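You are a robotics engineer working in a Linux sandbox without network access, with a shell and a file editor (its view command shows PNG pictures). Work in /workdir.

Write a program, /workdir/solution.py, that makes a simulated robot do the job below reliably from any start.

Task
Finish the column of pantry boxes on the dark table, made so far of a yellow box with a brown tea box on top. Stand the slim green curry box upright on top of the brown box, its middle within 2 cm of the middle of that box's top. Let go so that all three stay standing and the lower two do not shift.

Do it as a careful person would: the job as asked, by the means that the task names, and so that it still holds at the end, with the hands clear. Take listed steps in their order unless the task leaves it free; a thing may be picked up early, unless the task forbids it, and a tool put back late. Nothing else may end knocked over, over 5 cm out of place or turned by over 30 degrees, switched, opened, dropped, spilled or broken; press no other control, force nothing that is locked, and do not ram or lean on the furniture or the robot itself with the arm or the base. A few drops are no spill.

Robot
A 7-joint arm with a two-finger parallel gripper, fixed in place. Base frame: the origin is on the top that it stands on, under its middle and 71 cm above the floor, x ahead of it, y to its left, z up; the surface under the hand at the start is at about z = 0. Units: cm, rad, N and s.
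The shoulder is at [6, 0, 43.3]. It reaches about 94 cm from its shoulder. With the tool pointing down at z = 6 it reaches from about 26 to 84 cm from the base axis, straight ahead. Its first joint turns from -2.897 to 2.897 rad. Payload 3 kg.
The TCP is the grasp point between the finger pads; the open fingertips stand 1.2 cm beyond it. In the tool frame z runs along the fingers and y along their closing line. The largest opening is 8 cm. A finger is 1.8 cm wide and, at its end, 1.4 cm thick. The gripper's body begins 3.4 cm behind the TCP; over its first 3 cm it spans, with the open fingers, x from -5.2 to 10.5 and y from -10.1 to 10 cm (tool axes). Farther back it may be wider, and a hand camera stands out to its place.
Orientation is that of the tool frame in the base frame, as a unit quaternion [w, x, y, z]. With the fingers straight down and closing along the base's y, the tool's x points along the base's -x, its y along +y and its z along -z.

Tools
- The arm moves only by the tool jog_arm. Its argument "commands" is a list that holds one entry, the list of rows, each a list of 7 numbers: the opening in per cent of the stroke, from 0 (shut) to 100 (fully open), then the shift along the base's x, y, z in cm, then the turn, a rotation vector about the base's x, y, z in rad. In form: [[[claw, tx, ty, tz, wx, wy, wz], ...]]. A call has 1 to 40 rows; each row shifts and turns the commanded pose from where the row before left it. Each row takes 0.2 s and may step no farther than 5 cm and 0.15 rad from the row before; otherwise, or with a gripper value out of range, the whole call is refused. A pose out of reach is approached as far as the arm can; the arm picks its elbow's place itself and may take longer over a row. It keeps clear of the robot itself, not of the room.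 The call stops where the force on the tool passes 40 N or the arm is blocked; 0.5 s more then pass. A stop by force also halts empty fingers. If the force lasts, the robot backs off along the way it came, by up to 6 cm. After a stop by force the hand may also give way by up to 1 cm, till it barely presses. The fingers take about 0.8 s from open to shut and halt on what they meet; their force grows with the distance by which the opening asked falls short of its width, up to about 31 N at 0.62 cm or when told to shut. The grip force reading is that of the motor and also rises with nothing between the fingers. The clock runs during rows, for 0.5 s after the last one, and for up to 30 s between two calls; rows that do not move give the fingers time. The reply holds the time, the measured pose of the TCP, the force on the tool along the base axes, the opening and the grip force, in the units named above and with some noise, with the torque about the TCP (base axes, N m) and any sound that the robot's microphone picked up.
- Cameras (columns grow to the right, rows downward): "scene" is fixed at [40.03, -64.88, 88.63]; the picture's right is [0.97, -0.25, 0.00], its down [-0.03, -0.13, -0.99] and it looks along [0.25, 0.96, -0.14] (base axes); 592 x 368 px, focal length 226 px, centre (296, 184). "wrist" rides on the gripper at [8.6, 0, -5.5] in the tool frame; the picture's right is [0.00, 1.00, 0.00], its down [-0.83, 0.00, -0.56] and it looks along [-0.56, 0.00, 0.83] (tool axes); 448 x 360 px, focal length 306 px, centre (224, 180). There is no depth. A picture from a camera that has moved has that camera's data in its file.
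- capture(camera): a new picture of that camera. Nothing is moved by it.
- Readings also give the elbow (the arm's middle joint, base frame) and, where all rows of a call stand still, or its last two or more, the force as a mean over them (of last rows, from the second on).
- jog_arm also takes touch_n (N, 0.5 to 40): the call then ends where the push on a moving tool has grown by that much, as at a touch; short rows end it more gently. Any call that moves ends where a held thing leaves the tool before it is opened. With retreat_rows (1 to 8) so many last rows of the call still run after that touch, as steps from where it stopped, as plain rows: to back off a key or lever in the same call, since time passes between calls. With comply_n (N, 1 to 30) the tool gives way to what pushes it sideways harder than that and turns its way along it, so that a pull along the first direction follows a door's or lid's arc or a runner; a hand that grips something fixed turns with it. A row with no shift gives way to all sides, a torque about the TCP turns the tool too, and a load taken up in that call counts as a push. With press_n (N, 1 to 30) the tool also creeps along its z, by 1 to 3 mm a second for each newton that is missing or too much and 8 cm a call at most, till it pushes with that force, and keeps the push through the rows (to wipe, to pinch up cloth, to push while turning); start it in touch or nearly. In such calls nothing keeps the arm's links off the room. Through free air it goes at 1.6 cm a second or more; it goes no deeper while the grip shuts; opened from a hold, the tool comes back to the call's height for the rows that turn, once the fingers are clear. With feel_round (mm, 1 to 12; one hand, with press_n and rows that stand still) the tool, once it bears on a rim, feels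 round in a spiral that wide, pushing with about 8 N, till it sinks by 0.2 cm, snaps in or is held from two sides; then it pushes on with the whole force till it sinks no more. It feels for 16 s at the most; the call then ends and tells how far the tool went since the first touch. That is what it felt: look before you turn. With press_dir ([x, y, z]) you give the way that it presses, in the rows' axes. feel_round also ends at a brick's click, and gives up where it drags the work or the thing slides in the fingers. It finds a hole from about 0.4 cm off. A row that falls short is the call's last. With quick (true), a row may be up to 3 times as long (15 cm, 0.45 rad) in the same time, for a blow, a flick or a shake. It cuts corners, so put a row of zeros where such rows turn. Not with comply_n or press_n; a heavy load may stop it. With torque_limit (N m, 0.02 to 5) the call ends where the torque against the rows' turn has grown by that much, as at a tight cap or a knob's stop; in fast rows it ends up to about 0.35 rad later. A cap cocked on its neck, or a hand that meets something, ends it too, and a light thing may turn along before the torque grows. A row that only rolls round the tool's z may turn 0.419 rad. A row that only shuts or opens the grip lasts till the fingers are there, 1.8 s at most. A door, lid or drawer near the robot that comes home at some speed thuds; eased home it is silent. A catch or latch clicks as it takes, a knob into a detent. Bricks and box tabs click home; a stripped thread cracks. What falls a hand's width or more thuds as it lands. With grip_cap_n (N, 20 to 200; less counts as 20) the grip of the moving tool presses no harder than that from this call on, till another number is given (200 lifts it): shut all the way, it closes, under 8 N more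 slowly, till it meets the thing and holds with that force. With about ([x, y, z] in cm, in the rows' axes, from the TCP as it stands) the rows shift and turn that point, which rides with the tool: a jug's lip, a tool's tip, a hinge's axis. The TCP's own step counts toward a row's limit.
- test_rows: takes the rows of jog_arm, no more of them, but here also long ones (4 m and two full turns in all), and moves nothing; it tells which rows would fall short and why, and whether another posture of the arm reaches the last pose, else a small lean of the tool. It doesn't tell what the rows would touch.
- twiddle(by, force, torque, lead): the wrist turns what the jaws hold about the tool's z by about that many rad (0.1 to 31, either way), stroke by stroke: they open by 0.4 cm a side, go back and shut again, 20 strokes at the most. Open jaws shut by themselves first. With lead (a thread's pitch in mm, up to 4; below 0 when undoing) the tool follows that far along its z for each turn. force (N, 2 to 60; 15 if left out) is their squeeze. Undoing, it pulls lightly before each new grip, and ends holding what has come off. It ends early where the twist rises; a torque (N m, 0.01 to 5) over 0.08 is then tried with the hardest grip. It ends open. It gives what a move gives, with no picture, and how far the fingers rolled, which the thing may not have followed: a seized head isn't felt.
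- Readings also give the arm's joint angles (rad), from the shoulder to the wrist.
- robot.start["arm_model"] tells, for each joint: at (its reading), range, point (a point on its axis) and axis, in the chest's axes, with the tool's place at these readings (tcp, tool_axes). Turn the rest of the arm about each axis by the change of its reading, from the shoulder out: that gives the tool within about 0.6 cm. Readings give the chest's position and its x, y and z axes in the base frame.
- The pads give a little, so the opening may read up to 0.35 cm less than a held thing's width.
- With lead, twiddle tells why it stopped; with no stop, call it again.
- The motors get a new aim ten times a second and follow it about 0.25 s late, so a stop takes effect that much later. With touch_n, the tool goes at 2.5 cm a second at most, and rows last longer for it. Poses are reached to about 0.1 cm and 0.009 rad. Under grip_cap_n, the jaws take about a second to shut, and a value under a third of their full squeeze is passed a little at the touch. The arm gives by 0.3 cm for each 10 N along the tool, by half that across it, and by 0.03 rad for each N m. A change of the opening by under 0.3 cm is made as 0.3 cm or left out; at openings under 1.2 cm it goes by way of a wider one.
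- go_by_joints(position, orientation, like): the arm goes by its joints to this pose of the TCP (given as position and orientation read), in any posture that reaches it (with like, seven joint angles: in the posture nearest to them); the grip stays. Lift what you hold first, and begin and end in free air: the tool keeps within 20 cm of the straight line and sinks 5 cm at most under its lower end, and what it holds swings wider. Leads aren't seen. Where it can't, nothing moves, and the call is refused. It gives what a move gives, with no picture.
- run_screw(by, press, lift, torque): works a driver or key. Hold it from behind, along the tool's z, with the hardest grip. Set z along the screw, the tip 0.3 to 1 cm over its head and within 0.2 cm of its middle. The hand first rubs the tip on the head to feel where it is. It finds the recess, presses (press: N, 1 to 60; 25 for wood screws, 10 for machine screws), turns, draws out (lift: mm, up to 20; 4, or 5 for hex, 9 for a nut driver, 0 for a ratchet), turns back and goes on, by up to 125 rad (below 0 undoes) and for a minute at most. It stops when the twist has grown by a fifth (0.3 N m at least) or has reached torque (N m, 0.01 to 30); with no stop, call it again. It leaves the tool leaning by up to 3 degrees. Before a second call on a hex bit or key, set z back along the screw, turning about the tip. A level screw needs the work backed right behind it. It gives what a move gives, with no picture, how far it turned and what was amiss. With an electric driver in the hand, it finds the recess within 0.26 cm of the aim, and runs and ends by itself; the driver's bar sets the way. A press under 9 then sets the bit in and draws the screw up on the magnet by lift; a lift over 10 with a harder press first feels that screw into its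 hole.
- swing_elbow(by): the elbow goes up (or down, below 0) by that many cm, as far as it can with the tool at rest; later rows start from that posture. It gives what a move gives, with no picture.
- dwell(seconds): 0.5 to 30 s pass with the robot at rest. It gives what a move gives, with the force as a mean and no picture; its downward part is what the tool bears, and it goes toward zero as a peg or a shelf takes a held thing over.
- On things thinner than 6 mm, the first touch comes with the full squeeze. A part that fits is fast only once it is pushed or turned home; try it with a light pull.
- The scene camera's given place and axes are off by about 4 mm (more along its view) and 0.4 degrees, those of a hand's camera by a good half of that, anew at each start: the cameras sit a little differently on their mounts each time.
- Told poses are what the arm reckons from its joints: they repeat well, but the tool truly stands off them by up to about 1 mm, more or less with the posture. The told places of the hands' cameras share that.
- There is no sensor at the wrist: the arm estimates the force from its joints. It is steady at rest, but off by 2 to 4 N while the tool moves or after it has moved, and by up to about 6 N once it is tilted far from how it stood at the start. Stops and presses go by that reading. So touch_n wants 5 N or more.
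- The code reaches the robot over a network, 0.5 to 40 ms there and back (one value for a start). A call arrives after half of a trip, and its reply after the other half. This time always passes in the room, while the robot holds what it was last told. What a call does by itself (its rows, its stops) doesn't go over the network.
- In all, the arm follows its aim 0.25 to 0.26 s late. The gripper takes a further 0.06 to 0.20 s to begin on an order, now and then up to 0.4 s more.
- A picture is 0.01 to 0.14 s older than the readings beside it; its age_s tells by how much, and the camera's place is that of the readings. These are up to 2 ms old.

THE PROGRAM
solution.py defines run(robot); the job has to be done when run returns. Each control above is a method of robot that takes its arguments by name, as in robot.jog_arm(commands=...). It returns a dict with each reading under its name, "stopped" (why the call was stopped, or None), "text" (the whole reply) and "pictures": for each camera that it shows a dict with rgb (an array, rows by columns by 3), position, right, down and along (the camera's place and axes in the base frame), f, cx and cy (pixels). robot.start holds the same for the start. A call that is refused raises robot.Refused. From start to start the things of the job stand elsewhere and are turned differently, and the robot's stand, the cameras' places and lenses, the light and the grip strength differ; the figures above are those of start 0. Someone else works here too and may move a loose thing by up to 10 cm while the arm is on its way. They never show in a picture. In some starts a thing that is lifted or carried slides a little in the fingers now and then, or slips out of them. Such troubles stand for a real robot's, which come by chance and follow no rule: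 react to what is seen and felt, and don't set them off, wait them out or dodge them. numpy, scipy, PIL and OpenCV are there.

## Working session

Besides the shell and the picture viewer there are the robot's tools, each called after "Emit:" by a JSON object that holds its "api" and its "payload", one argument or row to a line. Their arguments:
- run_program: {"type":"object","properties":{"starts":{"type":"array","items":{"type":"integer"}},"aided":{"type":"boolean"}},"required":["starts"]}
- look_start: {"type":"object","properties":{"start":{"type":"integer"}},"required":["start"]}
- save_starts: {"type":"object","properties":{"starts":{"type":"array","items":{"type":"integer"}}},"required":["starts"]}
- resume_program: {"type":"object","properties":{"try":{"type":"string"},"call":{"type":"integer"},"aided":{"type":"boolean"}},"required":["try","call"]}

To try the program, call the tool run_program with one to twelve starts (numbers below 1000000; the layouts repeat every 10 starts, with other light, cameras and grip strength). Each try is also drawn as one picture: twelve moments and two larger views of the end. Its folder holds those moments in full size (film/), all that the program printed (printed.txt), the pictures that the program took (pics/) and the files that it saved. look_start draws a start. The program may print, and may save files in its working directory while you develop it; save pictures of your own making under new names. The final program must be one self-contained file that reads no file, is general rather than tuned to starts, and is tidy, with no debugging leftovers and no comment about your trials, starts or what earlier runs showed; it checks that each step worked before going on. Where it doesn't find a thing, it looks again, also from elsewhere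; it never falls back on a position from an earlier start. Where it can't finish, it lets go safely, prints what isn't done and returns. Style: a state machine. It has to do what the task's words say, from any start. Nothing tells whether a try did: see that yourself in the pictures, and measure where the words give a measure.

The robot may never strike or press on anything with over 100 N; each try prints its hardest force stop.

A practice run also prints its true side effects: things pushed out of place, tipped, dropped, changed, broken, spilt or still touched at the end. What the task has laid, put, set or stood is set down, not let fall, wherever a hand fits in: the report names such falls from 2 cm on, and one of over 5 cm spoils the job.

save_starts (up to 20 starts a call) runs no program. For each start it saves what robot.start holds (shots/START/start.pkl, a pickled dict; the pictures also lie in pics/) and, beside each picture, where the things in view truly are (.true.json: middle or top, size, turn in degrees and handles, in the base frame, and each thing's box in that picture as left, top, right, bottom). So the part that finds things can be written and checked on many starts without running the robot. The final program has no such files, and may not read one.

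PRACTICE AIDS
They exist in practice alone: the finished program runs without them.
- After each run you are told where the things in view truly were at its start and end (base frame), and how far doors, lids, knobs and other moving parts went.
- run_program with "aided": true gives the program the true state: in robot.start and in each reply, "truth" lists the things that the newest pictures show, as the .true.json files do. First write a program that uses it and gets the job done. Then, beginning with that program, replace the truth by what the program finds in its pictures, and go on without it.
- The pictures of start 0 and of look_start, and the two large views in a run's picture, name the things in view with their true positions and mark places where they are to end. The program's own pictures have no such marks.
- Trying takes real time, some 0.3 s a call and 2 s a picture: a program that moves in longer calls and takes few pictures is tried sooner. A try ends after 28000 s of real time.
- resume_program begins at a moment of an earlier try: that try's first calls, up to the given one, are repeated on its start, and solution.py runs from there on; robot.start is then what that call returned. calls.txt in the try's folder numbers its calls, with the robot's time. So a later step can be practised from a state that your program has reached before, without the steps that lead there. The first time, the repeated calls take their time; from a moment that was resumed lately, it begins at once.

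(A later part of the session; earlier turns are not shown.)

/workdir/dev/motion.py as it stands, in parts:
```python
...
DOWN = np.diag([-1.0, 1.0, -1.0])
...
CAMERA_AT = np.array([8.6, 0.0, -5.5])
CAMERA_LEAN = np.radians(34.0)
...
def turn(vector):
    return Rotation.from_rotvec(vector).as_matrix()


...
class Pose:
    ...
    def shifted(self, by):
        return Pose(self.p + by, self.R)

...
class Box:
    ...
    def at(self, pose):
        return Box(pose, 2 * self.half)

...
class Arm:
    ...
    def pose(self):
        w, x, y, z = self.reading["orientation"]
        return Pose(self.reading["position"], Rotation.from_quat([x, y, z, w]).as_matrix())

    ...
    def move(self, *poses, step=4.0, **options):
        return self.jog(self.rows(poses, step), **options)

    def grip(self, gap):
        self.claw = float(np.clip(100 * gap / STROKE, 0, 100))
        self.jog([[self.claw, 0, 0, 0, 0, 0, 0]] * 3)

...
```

```bash
cd /workdir && ls . dev runs && cat dev/motion.py
```

```text
.:
dev
pics
runs
shots
solution.py
start0

dev:
aided_job.py
arm.py
exp.py
faces.py
hand.py
m_scene0.png
m_scene1.png
m_wrist0.png
m_wrist1.png
mont.py
motion.py
r0.txt
r1.txt
route.py
t.py
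z.png

runs:
002_start1
003_start19
004_start20
004_start21
004_start22
004_start23
004_start24
004_start25
004_start26
004_start27
004_start28
004_start29
009_start16
009_start24
009_start90
009_start95
010_start24
010_start90
011_start16
011_start24
011_start74
011_start90
011_start95
012_start0
012_start1
012_start2
012_start3
012_start4
012_start5
012_start6
012_start7
012_start8
012_start9
013_start30
013_start31
013_start32
013_start33
013_start34
013_start35
013_start36
013_start37
013_start38
013_start39
013_start40
013_start41
014_start7
import itertools

import cv2
import numpy as np
from scipy.optimize import least_squares
from scipy.spatial.transform import Rotation

X, Y, Z = np.eye(3)

CURRY = np.array([8.0, 2.8, 16.0])
TEA = np.array([7.5, 6.0, 12.0])
BARLEY = np.array([11.0, 6.0, 15.0])

DOWN = np.diag([-1.0, 1.0, -1.0])
STROKE = 8.0
CAMERA_AT = np.array([8.6, 0.0, -5.5])
CAMERA_LEAN = np.radians(34.0)
READY = np.array([0.9, -0.1, 0.2, 1.8, 0.03, 1.45, 1.1])
ROUND_THE_MAST = np.array([[0.51, -1.38, 1.14, 2.33, 0.83, 1.47, 1.76],
                           [1.40, -0.86, 0.74, 1.86, 0.48, 2.02, 1.74],
                           [1.97, -1.10, 0.37, 1.57, 0.55, 1.91, 1.61],
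                           [1.22, -0.56, -0.06, 0.85, 0.55, 1.68, 1.43], READY])


# ---------------------------------------------------------------- geometry

def turn(vector):
    return Rotation.from_rotvec(vector).as_matrix()


def turn_between(a, b):
    return Rotation.from_matrix(b @ a.T).as_rotvec()


def unit(v):
    return v / max(np.linalg.norm(v), 1e-9)


class Pose:
    def __init__(self, p, R=np.eye(3)):
        self.p, self.R = np.array(p, float), np.array(R, float)

    def __matmul__(self, other):
        return Pose(self.p + self.R @ other.p, self.R @ other.R)

    def inverse(self):
        return Pose(-self.R.T @ self.p, self.R.T)

    def shifted(self, by):
        return Pose(self.p + by, self.R)

    def to_base(self, points):
        return points @ self.R.T + self.p

    def to_local(self, points):
        return (points - self.p) @ self.R


class Box:
    def __init__(self, pose, size):
        self.pose, self.half = pose, np.array(size, float) / 2

    @staticmethod
    def spanning(low, high):
        return Box(Pose(np.add(low, high) / 2), np.subtract(high, low))

    def at(self, pose):
        return Box(pose, 2 * self.half)

    def carried_by(self, frame):
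        return self.at(frame @ self.pose)

    @property
    def top(self):
        return self.pose.p + self.pose.R[:, 2] * self.half[2]

    @property
    def foot(self):
        return self.pose.p - self.pose.R[:, 2] * self.half[2]

    def corners(self):
        return self.pose.to_base(np.array(list(itertools.product((-1, 1), repeat=3))) * self.half)

    def skin(self, step=1.0):
        axes = [np.linspace(-h, h, int(np.ceil(2 * h / step)) + 1) for h in self.half]
        grid = np.stack(np.meshgrid(*axes), -1).reshape(-1, 3)
        return self.pose.to_base(grid[np.isclose(np.abs(grid), self.half).any(1)])

    def distance(self, points):
        out = np.abs(self.pose.to_local(points)) - self.half
        return np.linalg.norm(np.maximum(out, 0), axis=-1) + np.minimum(out.max(-1), 0)


HAND_BODY = [Box.spanning(*span) for span in (
    ((-2.0, -10.3, -6.0), (2.0, 10.3, -3.5)),
    ((-2.6, -10.4, -8.5), (2.6, 10.4, -6.0)),
    ((-3.2, -10.5, -13.0), (3.2, 10.5, -8.5)),
    ((-5.3, -2.0, -9.2), (-2.0, 2.0, -4.8)),
    ((2.0, -0.8, -10.5), (8.0, 0.8, -7.2)),
    ((7.6, -1.6, -9.2), (11.4, 1.6, -5.3)),
    ((-3.5, -9.2, -16.3), (3.5, 0.0, -11.5)),
    ((-4.4, -4.4, -27.0), (4.4, 4.4, -11.3)))]


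def fingers(gap):
    return [Box(Pose((0, side * (gap / 2 + thick / 2), z)), (wide, thick, long))
            for side in (-1, 1) for wide, thick, z, long in ((1.8, 1.4, 0.1, 2.2), (2.1, 2.6, -2.3, 2.6))]


# ---------------------------------------------------------------- the arm

class Trouble(Exception):
    pass


class Arm:
    def __init__(self, robot):
        self.robot, self.reading = robot, robot.start
        self.claw = 100.0
        model, chest = robot.start["arm_model"], np.array(robot.start["chest position"])
        self.zero, self.limits = np.array(model["at"]), np.array(model["range"])
        self.points = np.array(model["point"]) + chest
        self.axes = np.array([unit(np.array(a)) for a in model["axis"]])
        self.tool = Pose(model["tcp"] + chest, Rotation.from_matrix(np.transpose(model["tool_axes"])).as_matrix())

    @property
    def pose(self):
        w, x, y, z = self.reading["orientation"]
        return Pose(self.reading["position"], Rotation.from_quat([x, y, z, w]).as_matrix())

    @property
    def joints(self):
        return np.array(self.reading["joint angles"])

    @property
    def gap(self):
        return self.reading["finger_gap"]

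    def forward(self, joints):
        frame, points, axes = Pose((0, 0, 0)), [], []
        turns = turn(self.axes * (joints - self.zero)[:, None])
        for point, axis, R in zip(self.points, self.axes, turns):
            points.append(frame.to_base(point))
            axes.append(frame.R @ axis)
            frame = frame @ Pose(point - R @ point, R)
        return frame @ self.tool, np.array(points), np.array(axes)

    def posture(self, pose, seed):
        low, high = self.limits[:, 0] + 0.12, self.limits[:, 1] - 0.12
        low[3] = 0.6
        joints = np.clip(seed, low, high)
        for _ in range(80):
            tool, points, axes = self.forward(joints)
            error = np.r_[(pose.p - tool.p) / 30, turn_between(tool.R, pose.R)]
            if np.linalg.norm(error) < 2e-3:
                return joints
            J = np.vstack([np.cross(axes, tool.p - points).T / 30, axes.T])
            room = np.clip(np.minimum(joints - low, high - joints) / 0.5, 0.05, 1)
            step = room * (J.T @ np.linalg.solve((J * room) @ J.T + 1e-3 * np.eye(6), error))
            joints = np.clip(joints + step * min(1, 0.25 / np.abs(step).max()), low, high)
        return None

    def rows(self, poses, step, claw=None):
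        rows, here = [], self.pose
        for pose in poses:
            shift, spin = pose.p - here.p, turn_between(here.R, pose.R)
            n = int(max(1, np.ceil(np.linalg.norm(shift) / step), np.ceil(np.linalg.norm(spin) / min(0.14, step / 25))))
            rows += [[self.claw, *(shift / n).tolist(), *(spin / n).tolist()]] * n
            here = pose
        return rows

    def can_follow(self, *poses):
        return "would fall short" not in self.robot.test_rows(commands=[self.rows(poses, 30)[:40]])

    def jog(self, rows, **options):
        for first in range(0, len(rows), 40):
            self.reading = self.robot.jog_arm(commands=[rows[first:first + 40]], **options)
            if self.reading["stopped"] or "out of reach" in self.reading["text"]:
                return False
        return True

    def move(self, *poses, step=4.0, **options):
        return self.jog(self.rows(poses, step), **options)

    def grip(self, gap):
        self.claw = float(np.clip(100 * gap / STROKE, 0, 100))
        self.jog([[self.claw, 0, 0, 0, 0, 0, 0]] * 3)

    def swing_to(self, joints):
        start = self.joints
        n = int(np.ceil(np.abs(joints - start).max() / 0.5))
        for k in range(1, n + 1):
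            like = start + (joints - start) * k / n
            tool = self.forward(like)[0]
            x, y, z, w = Rotation.from_matrix(tool.R).as_quat().tolist()
            try:
                self.reading = self.robot.go_by_joints(position=tool.p.tolist(), orientation=[w, x, y, z], like=like.tolist())
            except self.robot.Refused:
                return False
            if self.reading["stopped"]:
                return False
        return True


# ---------------------------------------------------------------- grasps

def clearance(points, obstacles):
    return min(box.distance(points).min() for box in obstacles)


def grasp_options(box, obstacles):
    body = np.vstack([part.skin() for part in HAND_BODY])
    away = unit((box.pose.p - obstacles[0].pose.p) * (1, 1, 0))
    options = []
    for facing, lean, along, depth in itertools.product((0, np.pi), np.radians([0, -15, 15, -30, 30, 45, 60, 70, 80]),
                                                        (0, -1.2, 1.2, -2.2, 2.2, -2.8, 2.8), (2.4, 1.8, 1.3)):
        if lean * along < 0:
            continue
        grasp = box.pose @ Pose((0, 0, 0), turn(Z * facing)) @ Pose((along, 0, box.half[2] - depth), turn(Y * lean) @ DOWN)
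        points = grasp.to_base(body)
        if box.distance(points).min() < 0.9 or points[:, 2].min() < box.foot[2] + 8:
            continue
        shifts = [0 * Z, -2.5 * grasp.R[:, 2], -5.5 * grasp.R[:, 2]] + [h * (Z + 0.15 * away) for h in (4, 9)]
        swept = np.vstack([points + s for s in shifts])
        body_room = clearance(swept, obstacles)
        for gap in (8.0, 6.0, 4.6):
            tips = grasp.to_base(np.vstack([part.skin() for part in fingers(gap)]))
            room = min(body_room, clearance(np.vstack([tips + s for s in shifts[:3]]), obstacles))
            cost = (4 * max(0, 2.2 - room) + 8 * max(0, 1.2 - room) + 2.5 * abs(lean) + 0.4 * abs(along)
                    + 1.2 * (2.4 - depth) + 0.4 * (8 - gap) + 0.5 * (grasp.R[0, 0] > 0))
            if room > 0.4:
                options.append((cost, grasp, gap, room, (facing, np.degrees(lean), along, depth)))
    return sorted(options, key=lambda option: option[0])
```

```bash
cd /workdir && cat dev/aided_job.py; cat dev/exp.py; cat dev/faces.py; cat dev/mont.py
```

```text
import pickle
def look_pose(target, dist, heading, off):
    R = turn(Z * heading) @ turn(Y * (CAMERA_LEAN - off)) @ DOWN
    along = R @ np.array([-np.sin(CAMERA_LEAN), 0, np.cos(CAMERA_LEAN)])
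    return Pose(target - dist * along - R @ CAMERA_AT, R)

def run(robot):
    np.set_printoptions(suppress=True,precision=2,linewidth=150)
    arm = Arm(robot); log=[]; T={}
    def upd(x,n):
        for t in x['truth']:
            if 'box' in t['name'] and t['centre'][2]<60 and t['centre'][0]>-20:
                k=t['name'][:5]
                if k in T and not (k=='curry' and held[0]) and np.linalg.norm(np.subtract(T[k]['centre'],t['centre']))>.25: print('MOVED',n,k,T[k]['centre'],t['centre'],t['yaw'],t['tilt'],'tcp',arm.pose.p,arm.reading['clock'])
                T[k]=t
    held=[False]
    def cap(n,c='wrist'):
        x=robot.capture(camera=c); log.append((n,x,arm.reading)); upd(x,n)
    def box(k,size): return Box(Pose(T[k]['centre'],turn(Z*np.radians((T[k]['yaw']+90)%180-90))),size)
    def rel(): return arm.pose.to_local(np.array(T['curry']['centre']))
    def body():
        upd(robot.start,'start')
        tea=box('roast',TEA); g=box('curry',CURRY)
        P=look_pose((tea.pose.p+g.pose.p)/2,46,0,np.radians(12))
        if arm.can_follow(P): arm.move(P)
        else:
            for v in ROUND_THE_MAST: arm.swing_to(v)
            arm.move(P)
        cap('over')
        for attempt in range(4):
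            tea=box('roast',TEA); g=box('curry',CURRY); bar=Box(tea.pose.shifted(-13.5*Z),BARLEY)
            for c,G,gap,room,par in grasp_options(g,[tea,bar]):
                if arm.posture(G,READY) is not None: break
            near=G.shifted(-5.5*G.R[:,2]); high=near.shifted(Z*(36-near.p[2]))
            arm.move(high); cap('high')
            if np.linalg.norm(box('curry',CURRY).pose.p-g.pose.p)>.5: continue
            arm.grip(gap); arm.move(near,step=2); cap('near')
            if np.linalg.norm(box('curry',CURRY).pose.p-g.pose.p)>.5: arm.move(high); continue
            arm.move(G,step=.5,touch_n=8); cap('at')
            if np.linalg.norm(box('curry',CURRY).pose.p-g.pose.p)>.5: arm.move(near,high); continue
            break
        arm.grip(0); cap('shut'); held[0]=True
        print('grasp',np.array(par),round(room,1),arm.gap,arm.reading['finger_force'],rel())
        r0=rel()
        def chk(n,ok):
            cap(n)
            if not ok or np.linalg.norm(rel()-r0)>.3 or T['curry']['tilt']>1: print('SLIP',n,arm.reading['stopped'],arm.gap,rel(),T['curry']['centre'],T['curry']['tilt'],arm.reading['text'][-200:] if not ok else '')
            return arm.gap>2
        away = unit((g.pose.p - tea.pose.p) * (1, 1, 0))
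        if not chk('lift3',arm.move(G.shifted(3*(Z+.15*away)),step=1)): return
        if not chk('lift',arm.move(G.shifted(31*Z+2*away),step=2.5)): return
        tea=box('roast',TEA)
        def place():
            inhand=Pose(rel(),G.R.T@g.pose.R)
            return Pose(box('roast',TEA).top+8*Z,g.pose.R)@inhand.inverse()
        if not chk('side',arm.move(place().shifted(4*Z+9*Y+(8*X if par[1]>30 else 0)),step=2.5)): return
        if not chk('above',arm.move(place().shifted(2*Z),step=2)): return
        p=place()
        arm.move(p.shifted(.8*Z),step=.5)
        arm.move(p.shifted(-1*Z),step=.15,touch_n=5)
        cap('touch'); print('touch',arm.reading['stopped'],arm.pose.p-p.p,arm.reading['wrist_force'],T['curry']['centre'],T['curry']['tilt'])
        arm.grip(8); cap('open')
        arm.move(arm.pose.shifted(-6*G.R[:,2]),step=1); cap('back')
        arm.move(arm.pose.shifted(6*Z),step=2); cap('up'); cap('scene','scene')
    try: body()
    finally:
        if arm.gap<2:
            robot.dwell(seconds=1); cap('lost'); cap('scene','scene'); print('lost',T['curry'])
        pickle.dump(log,open('data.pkl','wb'))

import pickle
def look_pose(target, dist, heading, off):
    R = turn(Z * heading) @ turn(Y * (CAMERA_LEAN - off)) @ DOWN
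    along = R @ np.array([-np.sin(CAMERA_LEAN), 0, np.cos(CAMERA_LEAN)])
    return Pose(target - dist * along - R @ CAMERA_AT, R)
def run(robot):
    np.set_printoptions(suppress=True,precision=2,linewidth=150)
    arm = Arm(robot); log=[]
    def cap(n,c='wrist'):
        x=robot.capture(camera=c); log.append((n,x,arm.reading)); return x
    def T(x,k): return [t for t in x['truth'] if k in t['name'] and t['centre'][2]<50][0]
    g=np.array(T(robot.start,'curry')['centre']); b=np.array(T(robot.start,'roast')['centre'])
    arm.move(look_pose(g+4*Z,42,0,.3)); cap('a')
    arm.move(look_pose(g,26,np.radians(150),np.radians(55)).shifted(16*Z)); 
    print(arm.move(look_pose(g,26,np.radians(150),np.radians(55)))); cap('b')
    arm.move(arm.pose.shifted(15*Z))
    arm.move(Pose(g+[0,-4,28],DOWN)); arm.grip(0)
    arm.move(Pose(g+[0,-4,8],DOWN)); arm.move(Pose(g+[0,2,8],DOWN),step=1)
    robot.dwell(seconds=1)
    arm.move(Pose(g+[-8,2,32],DOWN)); arm.grip(8)
    x=cap('c'); print(T(x,'curry')); g=np.array(T(x,'curry')['centre'])
    arm.move(look_pose(g,32,0,.1)); cap('d')
    arm.move(look_pose(g,42,1.5,.6)); cap('e')
    pickle.dump(log,open('data.pkl','wb'))
import pickle,numpy as np,cv2
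def rect(P,O,U,V,w,h,S=22,m=1):
    a,b=np.meshgrid(np.arange(-w/2-m,w/2+m,1/S),np.arange(-h/2-m,h/2+m,1/S))
    D=np.array(O)+a[...,None]*U+b[...,None]*V-P['position'];z=D@P['along']
    im=cv2.remap(P['rgb'][...,::-1].copy(),(P['cx']+P['f']*(D@P['right'])/z-.5).astype('f4'),(P['cy']+P['f']*(D@P['down'])/z-.5).astype('f4'),cv2.INTER_CUBIC)
    for x in (m*S,int((w+m)*S)): im[:8,x]=im[-8:,x]=(0,0,255)
    for y in (m*S,int((h+m)*S)): im[y,:8]=im[y,-8:]=(0,0,255)
    return im
X,Y,Z=np.eye(3)
out=np.zeros((640,1780,3),'u1')
x=0
for s in (21,25,27,29):
    o=pickle.load(open(f'runs/004_start{s}/data.pkl','rb'))
    T={t['name']:np.array(t['centre']) for t in o[3][1]['truth']}
    g,b=T['curry roux box'],T['roasted tea box']
    W=lambda i:o[i][1]['pictures']['wrist']
    for im,(yy,xx) in ((rect(W(6),g+8*Z,X,-Y,8,2.8),(0,0)),(rect(W(3),b+6*Z,X,-Y,7.5,6),(0,230)),(rect(W(5),g-4*X,-Y,-Z,2.8,16),(200,0)),(rect(W(2),g-1.4*Y,X,-Z,8,16),(200,115))):
        out[yy:yy+im.shape[0],x+xx:x+xx+im.shape[1]]=im
    x+=445
cv2.imwrite('dev/z.png',out)
import pickle, numpy as np, cv2
for cam,cols in (('scene',3),('wrist',4)):
  for part in range(2):
    ims=[]
    for s in range(part*10,part*10+10):
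        d=pickle.load(open(f'shots/{s}/start.pkl','rb'))
        im=d['pictures'][cam]['rgb'][...,::-1].copy()
        cv2.putText(im,str(s),(5,20),0,0.7,(0,0,255),2)
        ims.append(im)
    while len(ims)%cols: ims.append(ims[0]*0)
    cv2.imwrite(f'dev/m_{cam}{part}.png',np.vstack([np.hstack(ims[i:i+cols]) for i in range(0,len(ims),cols)]))
```

Emit:
{"api": "run_program", "payload": {
  "starts": [8],
  "aided": true
}}

```text
start 8: the program ran to its end; ended at 30 s after 18 calls; force stops 0; side effects: curry tipped; picture: runs/015_start8/film.png
truly, at the start (base frame, cm): curry roux box middle [21.8, 68.7, 8.0], turned 180.0 degrees; roasted tea box middle [30.0, 50.0, 21.0], turned 180.0 degrees
truly, at the end (base frame, cm): curry roux box middle [21.8, 78.4, 1.4], turned 180.0 degrees; roasted tea box middle [30.0, 50.0, 21.0], turned 180.0 degrees; barley tea box middle [30.0, 50.0, 7.5], turned 180.0 degrees; folded dumpling skin middle [7.5, 65.0, 0.4], turned 90.0 degrees; rice ball mould middle [1.8, 53.0, 2.0], turned 90.0 degrees; dumpling press middle [6.8, 77.0, 0.9], turned 90.0 degrees; dumpling press leaf middle [1.4, 77.0, 1.1], turned to -0.0 degrees (shut 0.0, open 180.0); cooked rice portion middle [-7.0, 64.0, 2.5], turned 90.0 degrees; soy sauce dish middle [-7.0, 64.0, 0.9], turned 90.0 degrees; matcha bowl middle [3.0, 92.0, 3.6], turned 90.0 degrees
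truly, parts that move: dumpling press leaf turns from 0 (shut) to 180 (open) degrees: -0 at the start, -0 to -0 on the way, -0 at the end
True
{'name': 'curry roux box', 'centre': [21.8, 78.4, 1.4], 'size': [8.0, 2.8, 16.0], 'yaw': 180.0, 'tilt': 90, 'foot_top_z': [0.0, 2.8]}
```

```bash
cd /workdir && cat runs/015_start8/calls.txt; python -c "
import pickle,numpy as np,cv2
L=pickle.load(open('runs/015_start8/data.pkl','rb'))
ims=[x['pictures']['wrist']['rgb'][...,::-1] for n,x,r in L]
ims.append(ims[0]*0)
cv2.imwrite('dev/z.png',np.vstack([np.hstack(ims[:3]),np.hstack(ims[3:6])]))
"
```

```text
1 2.6 s jog_arm
2 2.6 s capture
3 7.0 s jog_arm
4 8.3 s jog_arm
5 8.3 s capture
6 9.7 s jog_arm
7 14.0 s jog_arm
8 16.0 s jog_arm
9 17.5 s jog_arm
10 19.5 s jog_arm
11 21.0 s dwell
12 22.9 s jog_arm
13 24.9 s jog_arm
14 24.9 s capture
15 27.0 s jog_arm
16 27.0 s capture
17 30.0 s jog_arm
18 30.0 s capture
```

View /workdir/dev/z.png

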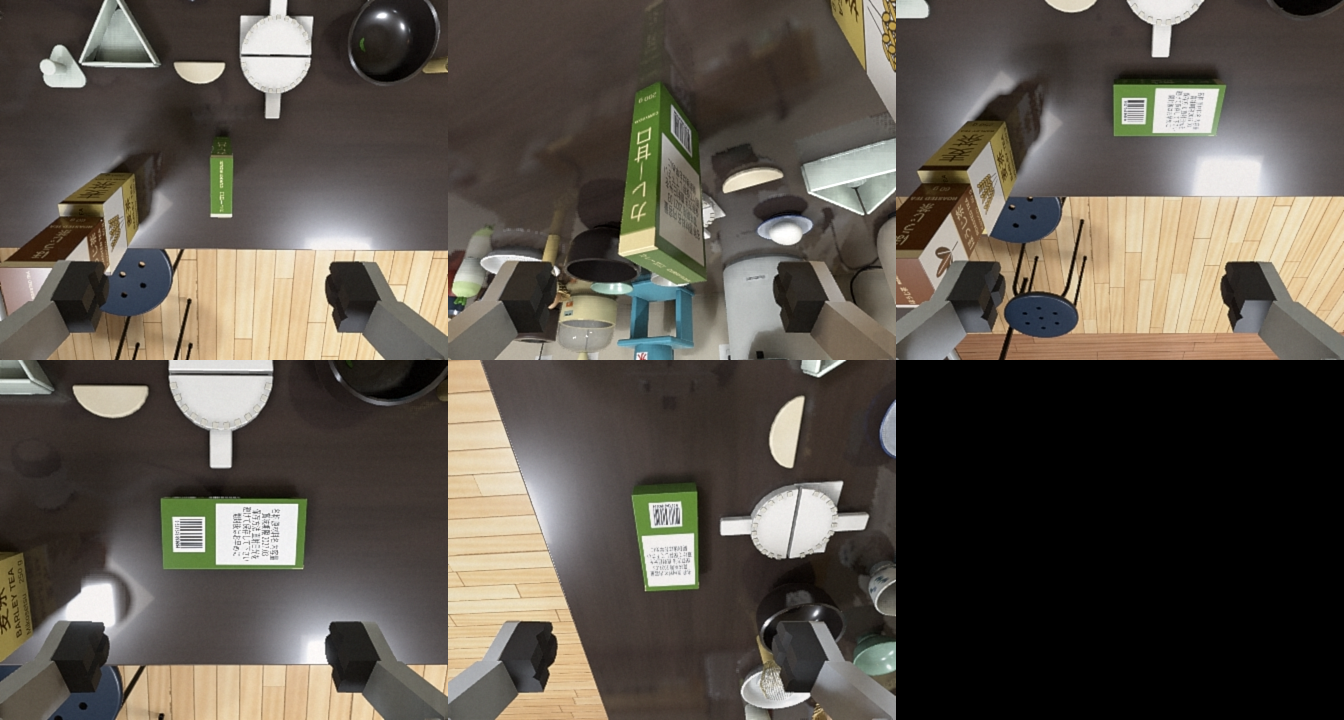

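```bash
cd /workdir && cat > dev/data.py <<'EOF'
import pickle,glob,json,os,numpy as np
def things(truth):
    T={}
    for t in truth:
        if 'centre' in t and t['centre'][2]<60 and t['centre'][0]>-20:
            if t['name'].startswith('curry'): T['curry']=t
            if t['name'].startswith('roasted tea box'): T['tea']=t
    return T
def runs(pattern='runs/01[23]_start*'):
    for d in sorted(glob.glob(pattern)):
        if os.path.exists(d+'/data.pkl'):
            yield d, pickle.load(open(d+'/data.pkl','rb'))
def shots():
    for s in sorted(int(os.path.basename(p)) for p in glob.glob('shots/*')):
        d=pickle.load(open(f'shots/{s}/start.pkl','rb'))
        T={}
        for f in glob.glob(f'shots/{s}/pics/*.true.json'):
            j=json.load(open(f)); j=j if isinstance(j,list) else j.get('things',j)
            T.update(things(j))
        yield s,d,T
EOF
python - <<'EOF'
import sys; sys.path.insert(0,'dev')
from data import *
import cv2
R=dict(runs())
rows=[]
for k in ('runs/012_start0','runs/012_start7','runs/013_start33','runs/013_start38'):
    L={n:x for n,x,r in R[k]}
    rows.append(np.hstack([cv2.resize(L[n]['pictures']['wrist']['rgb'][...,::-1],None,fx=.6,fy=.6,interpolation=cv2.INTER_AREA) for n in ('over','high','near','lift3','side','above','up')]))
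cv2.imwrite('dev/z.png',np.vstack(rows))
s,d,T=next(shots()); print(T, d['pictures']['wrist'].keys())
EOF
```

```text
{'curry': {'name': 'curry roux box', 'centre': [12.0, 65.2, 8.0], 'size': [8.0, 2.8, 16.0], 'yaw': 180.0, 'tilt': 0, 'foot_top_z': [0.0, 16.0], 'box': [181, 280, 199, 311]}, 'tea': {'name': 'roasted tea box', 'centre': [25.0, 50.0, 21.0], 'size': [7.5, 6.0, 12.0], 'yaw': 180.0, 'tilt': 0, 'foot_top_z': [15.0, 27.0], 'box': [201, 272, 219, 302]}} dict_keys(['position', 'right', 'down', 'along', 'f', 'cx', 'cy', 'age_s', 'rgb'])
```

View /workdir/dev/z.png

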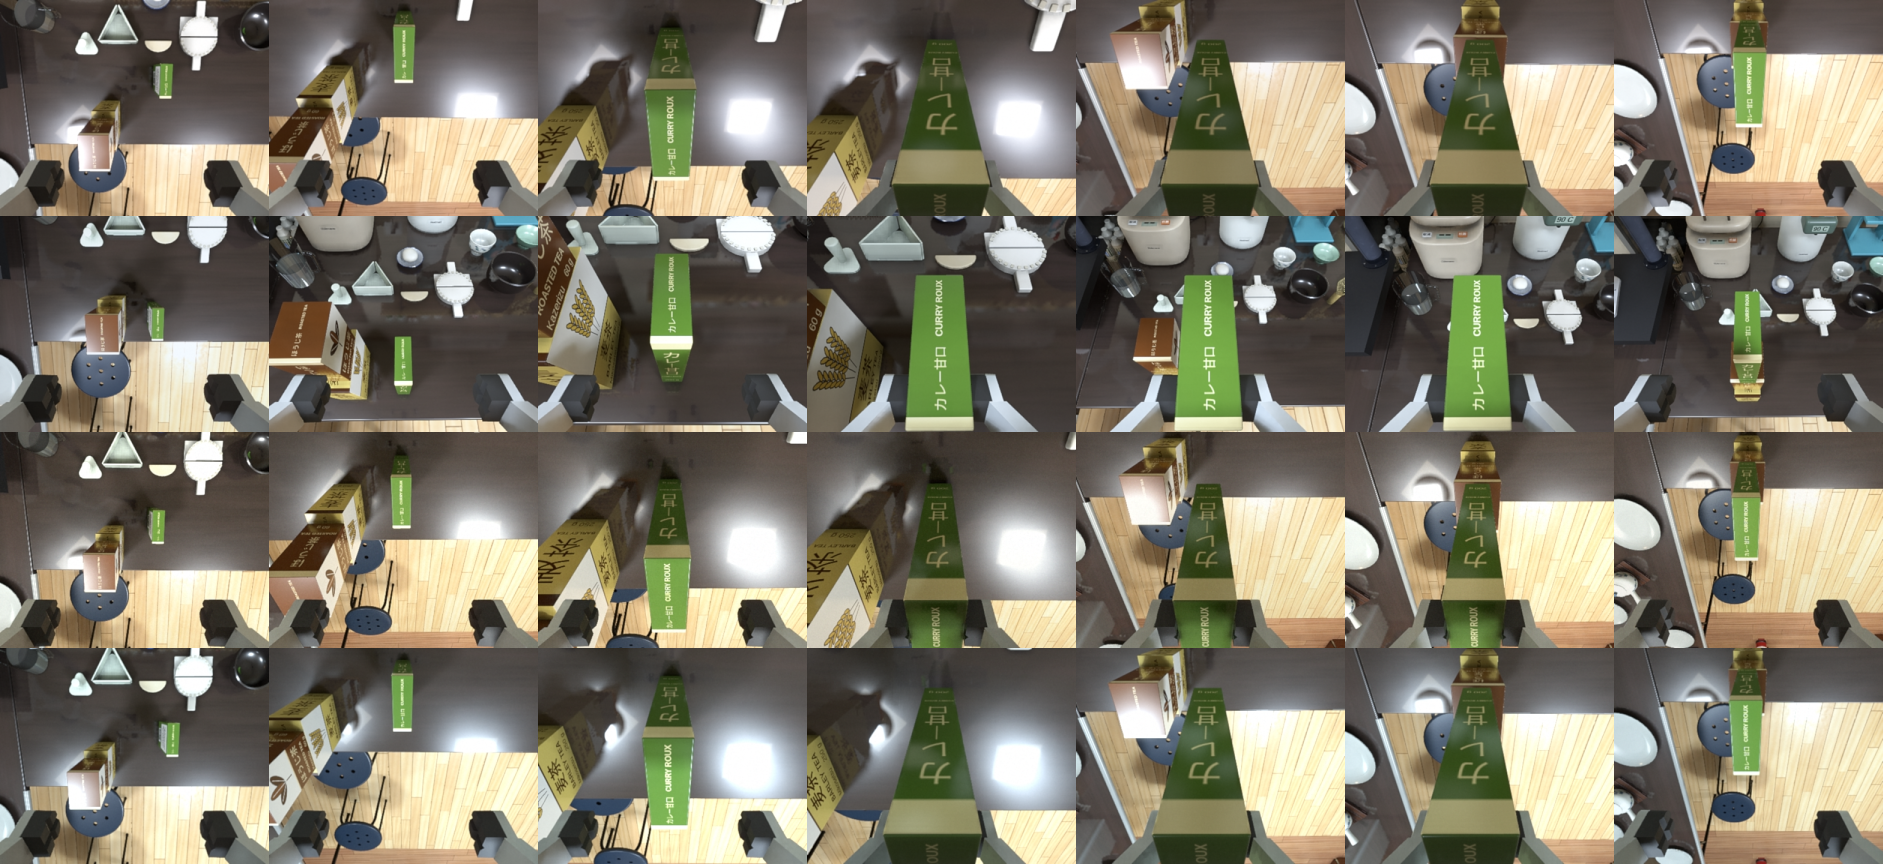

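```bash
cd /workdir && cat > dev/col.py <<'EOF'
import sys; sys.path.insert(0,'dev')
from data import *
import cv2
def hull(P,c,size):
    import itertools
    pts=np.array(list(itertools.product((-.5,.5),repeat=3)))*size+c-P['position']
    z=pts@P['along']
    if z.min()<1: return None
    uv=np.c_[P['cx']+P['f']*(pts@P['right'])/z,P['cy']+P['f']*(pts@P['down'])/z]-.5
    m=np.zeros(P['rgb'].shape[:2],'u1'); cv2.fillConvexPoly(m,cv2.convexHull((uv*16).astype('i4')),1,shift=4); return m
H={k:np.zeros((180,64)) for k in ('curry','tea','barley','bg')}
V={k:np.zeros((64,64)) for k in ('curry','tea','barley','bg')}
def add(P,T):
    if len(T)<2: return
    g=hull(P,np.array(T['curry']['centre']),[8,2.8,16]); c=np.array(T['tea']['centre']); t=hull(P,c,[7.5,6,12]); b=hull(P,c-[0,0,13.5],[11,6,15])
    if g is None or t is None or b is None: return
    hsv=cv2.cvtColor(cv2.GaussianBlur(P['rgb'],(0,0),.7),cv2.COLOR_RGB2HSV)
    k=np.ones((5,5),'u1'); E=lambda m:cv2.erode(m,k)>0; D=lambda m:cv2.dilate(m,k)>0
    for n,m in (('curry',E(g)&~D(t)&~D(b)),('tea',E(t)&~D(g)),('barley',E(b)&~D(t)&~D(g)),('bg',~D(g)&~D(t)&~D(b))):
        p=hsv[m]
        if len(p)>20:
            np.add.at(H[n],(p[:,0],p[:,1]//4),1/len(p))
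            q=p[(p[:,0]<16)]
            np.add.at(V[n],(q[:,2]//4,q[:,1]//4),1/len(p))
for d,L in runs():
    for n,x,r in L:
        if n in('over','high','side','scene'):
            for P in x['pictures'].values(): add(P,things(x['truth']))
for s,d,T in shots():
    for P in d['pictures'].values(): add(P,T)
ims=[]
for n in H:
    a=np.log10(H[n][:100]/H[n].sum()+1e-6); a=cv2.applyColorMap(np.clip((a+5.5)/3.5*255,0,255).astype('u1'),cv2.COLORMAP_JET); a=cv2.resize(a,None,fx=5,fy=5,interpolation=0)
    for h in range(0,100,10): cv2.putText(a,str(h*2),(0,h*5+10),0,.4,(255,255,255)); a[h*5,::4]=255
    for s in range(1,10): a[::4,int(s*32)]=255
    b=np.log10(V[n]/H[n].sum()+1e-6); b=cv2.applyColorMap(np.clip((b+5.5)/3.5*255,0,255).astype('u1'),cv2.COLORMAP_JET); b=cv2.resize(b,None,fx=5,fy=5,interpolation=0)
    for s in range(1,10): b[::4,int(s*32)]=255;b[int(s*32),::4]=255
    cv2.putText(a,n,(150,480),0,.8,(255,255,255)); ims.append(np.vstack([a,b]))
cv2.imwrite('dev/z.png',np.hstack(ims))
EOF
python dev/col.py
```

```text
(no output)
```

View /workdir/dev/z.png

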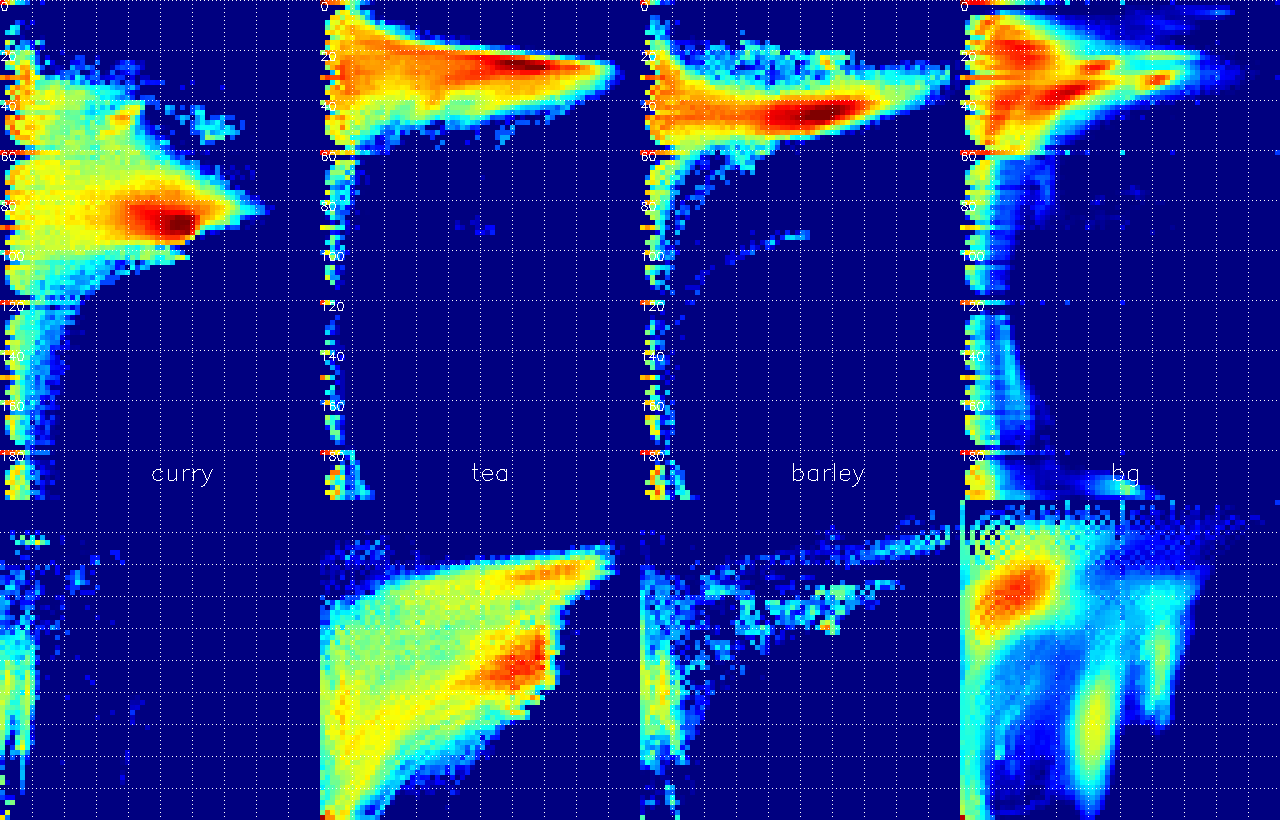

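```bash
cd /workdir && cat > dev/exp.py <<'EOF'

import pickle
def look_pose(target, dist, heading, off):
    R = turn(Z * heading) @ turn(Y * (CAMERA_LEAN - off)) @ DOWN
    along = R @ np.array([-np.sin(CAMERA_LEAN), 0, np.cos(CAMERA_LEAN)])
    return Pose(target - dist * along - R @ CAMERA_AT, R)
def run(robot):
    np.set_printoptions(suppress=True,precision=2,linewidth=150)
    arm = Arm(robot); log=[]
    def cap(n,c='wrist'):
        x=robot.capture(camera=c); log.append((n,x,arm.reading))
        t=[t for t in x['truth'] if 'curry' in t['name']]
        print(n,arm.pose.p,arm.gap,arm.reading['wrist_force'],arm.reading['stopped'],t and (t[0]['centre'],t[0]['yaw'],t[0]['tilt']))
    c=np.array([21.8,75,1.4]); R=turn(Z*np.pi/2)@DOWN
    arm.grip(8)
    print(arm.move(Pose(c+[0,0,12],R)))
    roll=0.10
    Rr=turn(Y*-roll)@R
    # finger A on the -x side goes low
    tipA=np.array([0,4*np.sign(-R[0,1]),1.2])
    def at(x,z,R): return Pose(np.array([x,c[1],z])-R@tipA,R)
    arm.move(at(17.0,4,Rr),step=2); cap('over')
    arm.move(at(17.0,2.4,Rr),step=.5,touch_n=6); cap('down')
    arm.move(at(18.2,2.4,Rr),step=.3); cap('push')
    arm.move(at(18.2,2.4,R),step=.3,touch_n=15); cap('roll')
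    arm.move(at(18.2,.5,R),step=.3,touch_n=15); cap('in')
    arm.grip(0); cap('shut')
    arm.move(arm.pose.shifted(Z*5),step=1); cap('lift')
    pickle.dump(log,open('data.pkl','wb'))
EOF
cat dev/motion.py dev/exp.py > solution.py
```

```text
(no output)
```

Emit:
{"api": "resume_program", "payload": {
  "try": "015_start8",
  "call": 14,
  "aided": true
}}

```text
start 8: the program ran to its end; ended at 40 s after 16 calls; force stops 0; side effects: curry tipped; picture: runs/016_start8/film.png
truly, at the start (base frame, cm): curry roux box middle [21.8, 68.7, 8.0], turned 180.0 degrees; roasted tea box middle [30.0, 50.0, 21.0], turned 180.0 degrees
truly, at the end (base frame, cm): curry roux box middle [23.0, 78.6, 1.4], turned -178.0 degrees; roasted tea box middle [30.0, 50.0, 21.0], turned 180.0 degrees; dumpling press middle [6.8, 77.0, 0.9], turned 90.0 degrees; barley tea box middle [30.0, 50.0, 7.5], turned 180.0 degrees; matcha bowl middle [3.0, 92.0, 3.6], turned 90.0 degrees; cooked rice portion middle [-7.0, 64.0, 2.5], turned 90.0 degrees; soy sauce dish middle [-7.0, 64.0, 0.9], turned 90.0 degrees; flowered tea cup middle [-11.0, 87.0, 2.8], turned 90.0 degrees
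True
over [20.89 74.99  5.7 ] 7.97 [2.3, 0.6, 0.7] None ([21.8, 78.4, 1.4], 180.0, 90)
down [20.89 74.98  3.94] 7.97 [0.6, 2.4, -0.4] None ([21.8, 78.4, 1.4], 180.0, 90)
push [22.   75.02  3.95] 8.0 [1.7, 0.2, -1.7] None ([22.1, 78.5, 1.4], -179.0, 90)
roll [22.26 75.08  3.98] 7.97 [-0.5, -0.1, 6.9] None ([22.3, 78.5, 1.4], -178.0, 90)
in [22.31 75.02  3.97] 8.0 [2.4, 2.9, 2.1] stopped in row 4: the force on the tool changed by as much as was asked; the commanded pose now lies on the row's line, as far along as the tool got ([22.4, 78.5, 1.4], -178.0, 90)
shut [22.2  75.09  4.03] 0.0 [0.3, 2.4, 4.3] None ([23.0, 78.7, 1.4], -178.0, 90)
lift [22.23 74.97  8.88] 0.0 [0.8, 1.6, 1.9] None ([23.0, 78.6, 1.4], -178.0, 90)
```

```bash
cd /workdir && cat > dev/exp.py <<'EOF'

import pickle
def run(robot):
    np.set_printoptions(suppress=True,precision=2,linewidth=150)
    arm = Arm(robot); log=[]
    def cap(n,c='wrist'):
        x=robot.capture(camera=c); log.append((n,x,arm.reading))
        t=[t for t in x['truth'] if 'curry' in t['name']]
        print(n,arm.pose.p,arm.gap,arm.reading['wrist_force'],bool(arm.reading['stopped']),t and (t[0]['centre'],t[0]['yaw'],t[0]['tilt']))
    c=np.array([21.8,78.4,1.4]); R=turn(Z*-np.pi/2)@turn(Y*.6)@DOWN
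    arm.grip(8)
    print(arm.move(Pose(c+[0,0,12],R)),arm.joints)
    roll=0.08
    Rr=turn(Y*-roll)@R
    tipA=np.array([-.9,4*np.sign(-R[0,1]),1.2])
    def at(x,z,R): return Pose(np.array([x,c[1],z])-R@tipA,R)
    arm.move(at(17.0,4,Rr),step=2)
    arm.move(at(17.0,2.4,Rr),step=.5,touch_n=6); cap('down')
    arm.move(at(18.2,2.4,Rr),step=.3); cap('push')
    arm.move(at(18.5,2.4,R),step=.1,touch_n=25); cap('roll')
    arm.move(at(18.5,.5,R),step=.3,touch_n=25); cap('in')
    arm.grip(0); cap('shut')
    arm.move(arm.pose.shifted(Z*5),step=1); cap('lift')
    pickle.dump(log,open('data.pkl','wb'))
EOF
cat dev/motion.py dev/exp.py > solution.py
```

```text
(no output)
```

Emit:
{"api": "resume_program", "payload": {
  "try": "015_start8",
  "call": 14,
  "aided": true
}}

```text
start 8: the program ran to its end; ended at 43 s after 15 calls; force stops 0; side effects: curry tipped; curry is still touched; picture: runs/017_start8/film.png
truly, at the start (base frame, cm): curry roux box middle [21.8, 68.7, 8.0], turned 180.0 degrees; roasted tea box middle [30.0, 50.0, 21.0], turned 180.0 degrees
truly, at the end (base frame, cm): curry roux box middle [22.5, 78.5, 5.9], turned -180.0 degrees; roasted tea box middle [30.0, 50.0, 21.0], turned 180.0 degrees; dumpling press middle [6.8, 77.0, 0.9], turned 90.0 degrees; barley tea box middle [30.0, 50.0, 7.5], turned 180.0 degrees
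True [-1.14 -1.34  2.25  1.31  1.74  0.62  2.03]
down [20.79 78.51  4.19] 7.97 [-0.1, 1.1, 0.6] False ([21.8, 78.4, 1.4], 180.0, 90)
push [22.11 78.42  4.2 ] 8.0 [0.4, -1.0, -0.7] False ([22.3, 78.4, 1.4], -180.0, 90)
roll [22.47 78.52  4.26] 7.97 [-3.0, -0.7, 10.7] False ([22.5, 78.5, 1.4], 180.0, 90)
in [22.51 78.38  2.  ] 8.0 [-0.8, -3.5, 7.6] False ([22.5, 78.5, 1.4], -180.0, 90)
shut [22.49 78.41  1.99] 8.0 [-0.5, -1.2, 6.7] False ([22.5, 78.5, 1.4], -180.0, 90)
lift [22.51 78.37  6.54] 8.0 [-0.1, 1.0, -1.9] False ([22.5, 78.5, 5.9], -180.0, 90)
```

```bash
cd /workdir && cat > dev/exp.py <<'EOF'

import pickle
def look_pose(target, dist, heading, off):
    R = turn(Z * heading) @ turn(Y * (CAMERA_LEAN - off)) @ DOWN
    along = R @ np.array([-np.sin(CAMERA_LEAN), 0, np.cos(CAMERA_LEAN)])
    return Pose(target - dist * along - R @ CAMERA_AT, R)
def run(robot):
    np.set_printoptions(suppress=True,precision=2,linewidth=150)
    arm = Arm(robot); log=[]
    def cap(n,c='wrist'):
        x=robot.capture(camera=c); log.append((n,x,arm.reading))
    g=np.array([21.8,68.7,8]); b=np.array([30,50,16])
    for n,P in (('front',look_pose(g,30,-np.pi/2,.62)),('cfront',look_pose(b,44,-2.1,.75)),('ctop',look_pose(b+8*Z,32,-2.3,.45)),('c2',look_pose(b+8*Z,34,0,-.2))):
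        print(arm.move(P.shifted(6*Z),P),arm.joints); cap(n)
    pickle.dump(log,open('data.pkl','wb'))
EOF
cat dev/motion.py dev/exp.py > solution.py
```

```text
(no output)
```

Emit:
{"api": "resume_program", "payload": {
  "try": "015_start8",
  "call": 2,
  "aided": true
}}

```text
start 8: the program ran to its end; ended at 10 s after 8 calls; force stops 0; side effects: none; picture: runs/018_start8/film.png
truly, at the start (base frame, cm): curry roux box middle [21.8, 68.7, 8.0], turned 180.0 degrees; roasted tea box middle [30.0, 50.0, 21.0], turned 180.0 degrees
truly, at the end (base frame, cm): curry roux box middle [21.8, 68.7, 8.0], turned 180.0 degrees; roasted tea box middle [30.0, 50.0, 21.0], turned 180.0 degrees; barley tea box middle [30.0, 50.0, 7.5], turned 180.0 degrees
truly, parts that move: dumpling press leaf turns from 0 (shut) to 180 (open) degrees: -0 at the start, -0 to -0 on the way, -0 at the end
False [-1.17 -1.21  1.77  1.02  1.24  1.62  2.08]
False [-1.16 -1.38  1.48  1.02  1.53  1.77  2.07]
False [-1.15 -1.38  1.48  1.04  1.52  1.77  2.07]
True [-1.58 -1.03  1.65  1.24  1.38  2.42  0.49]
```

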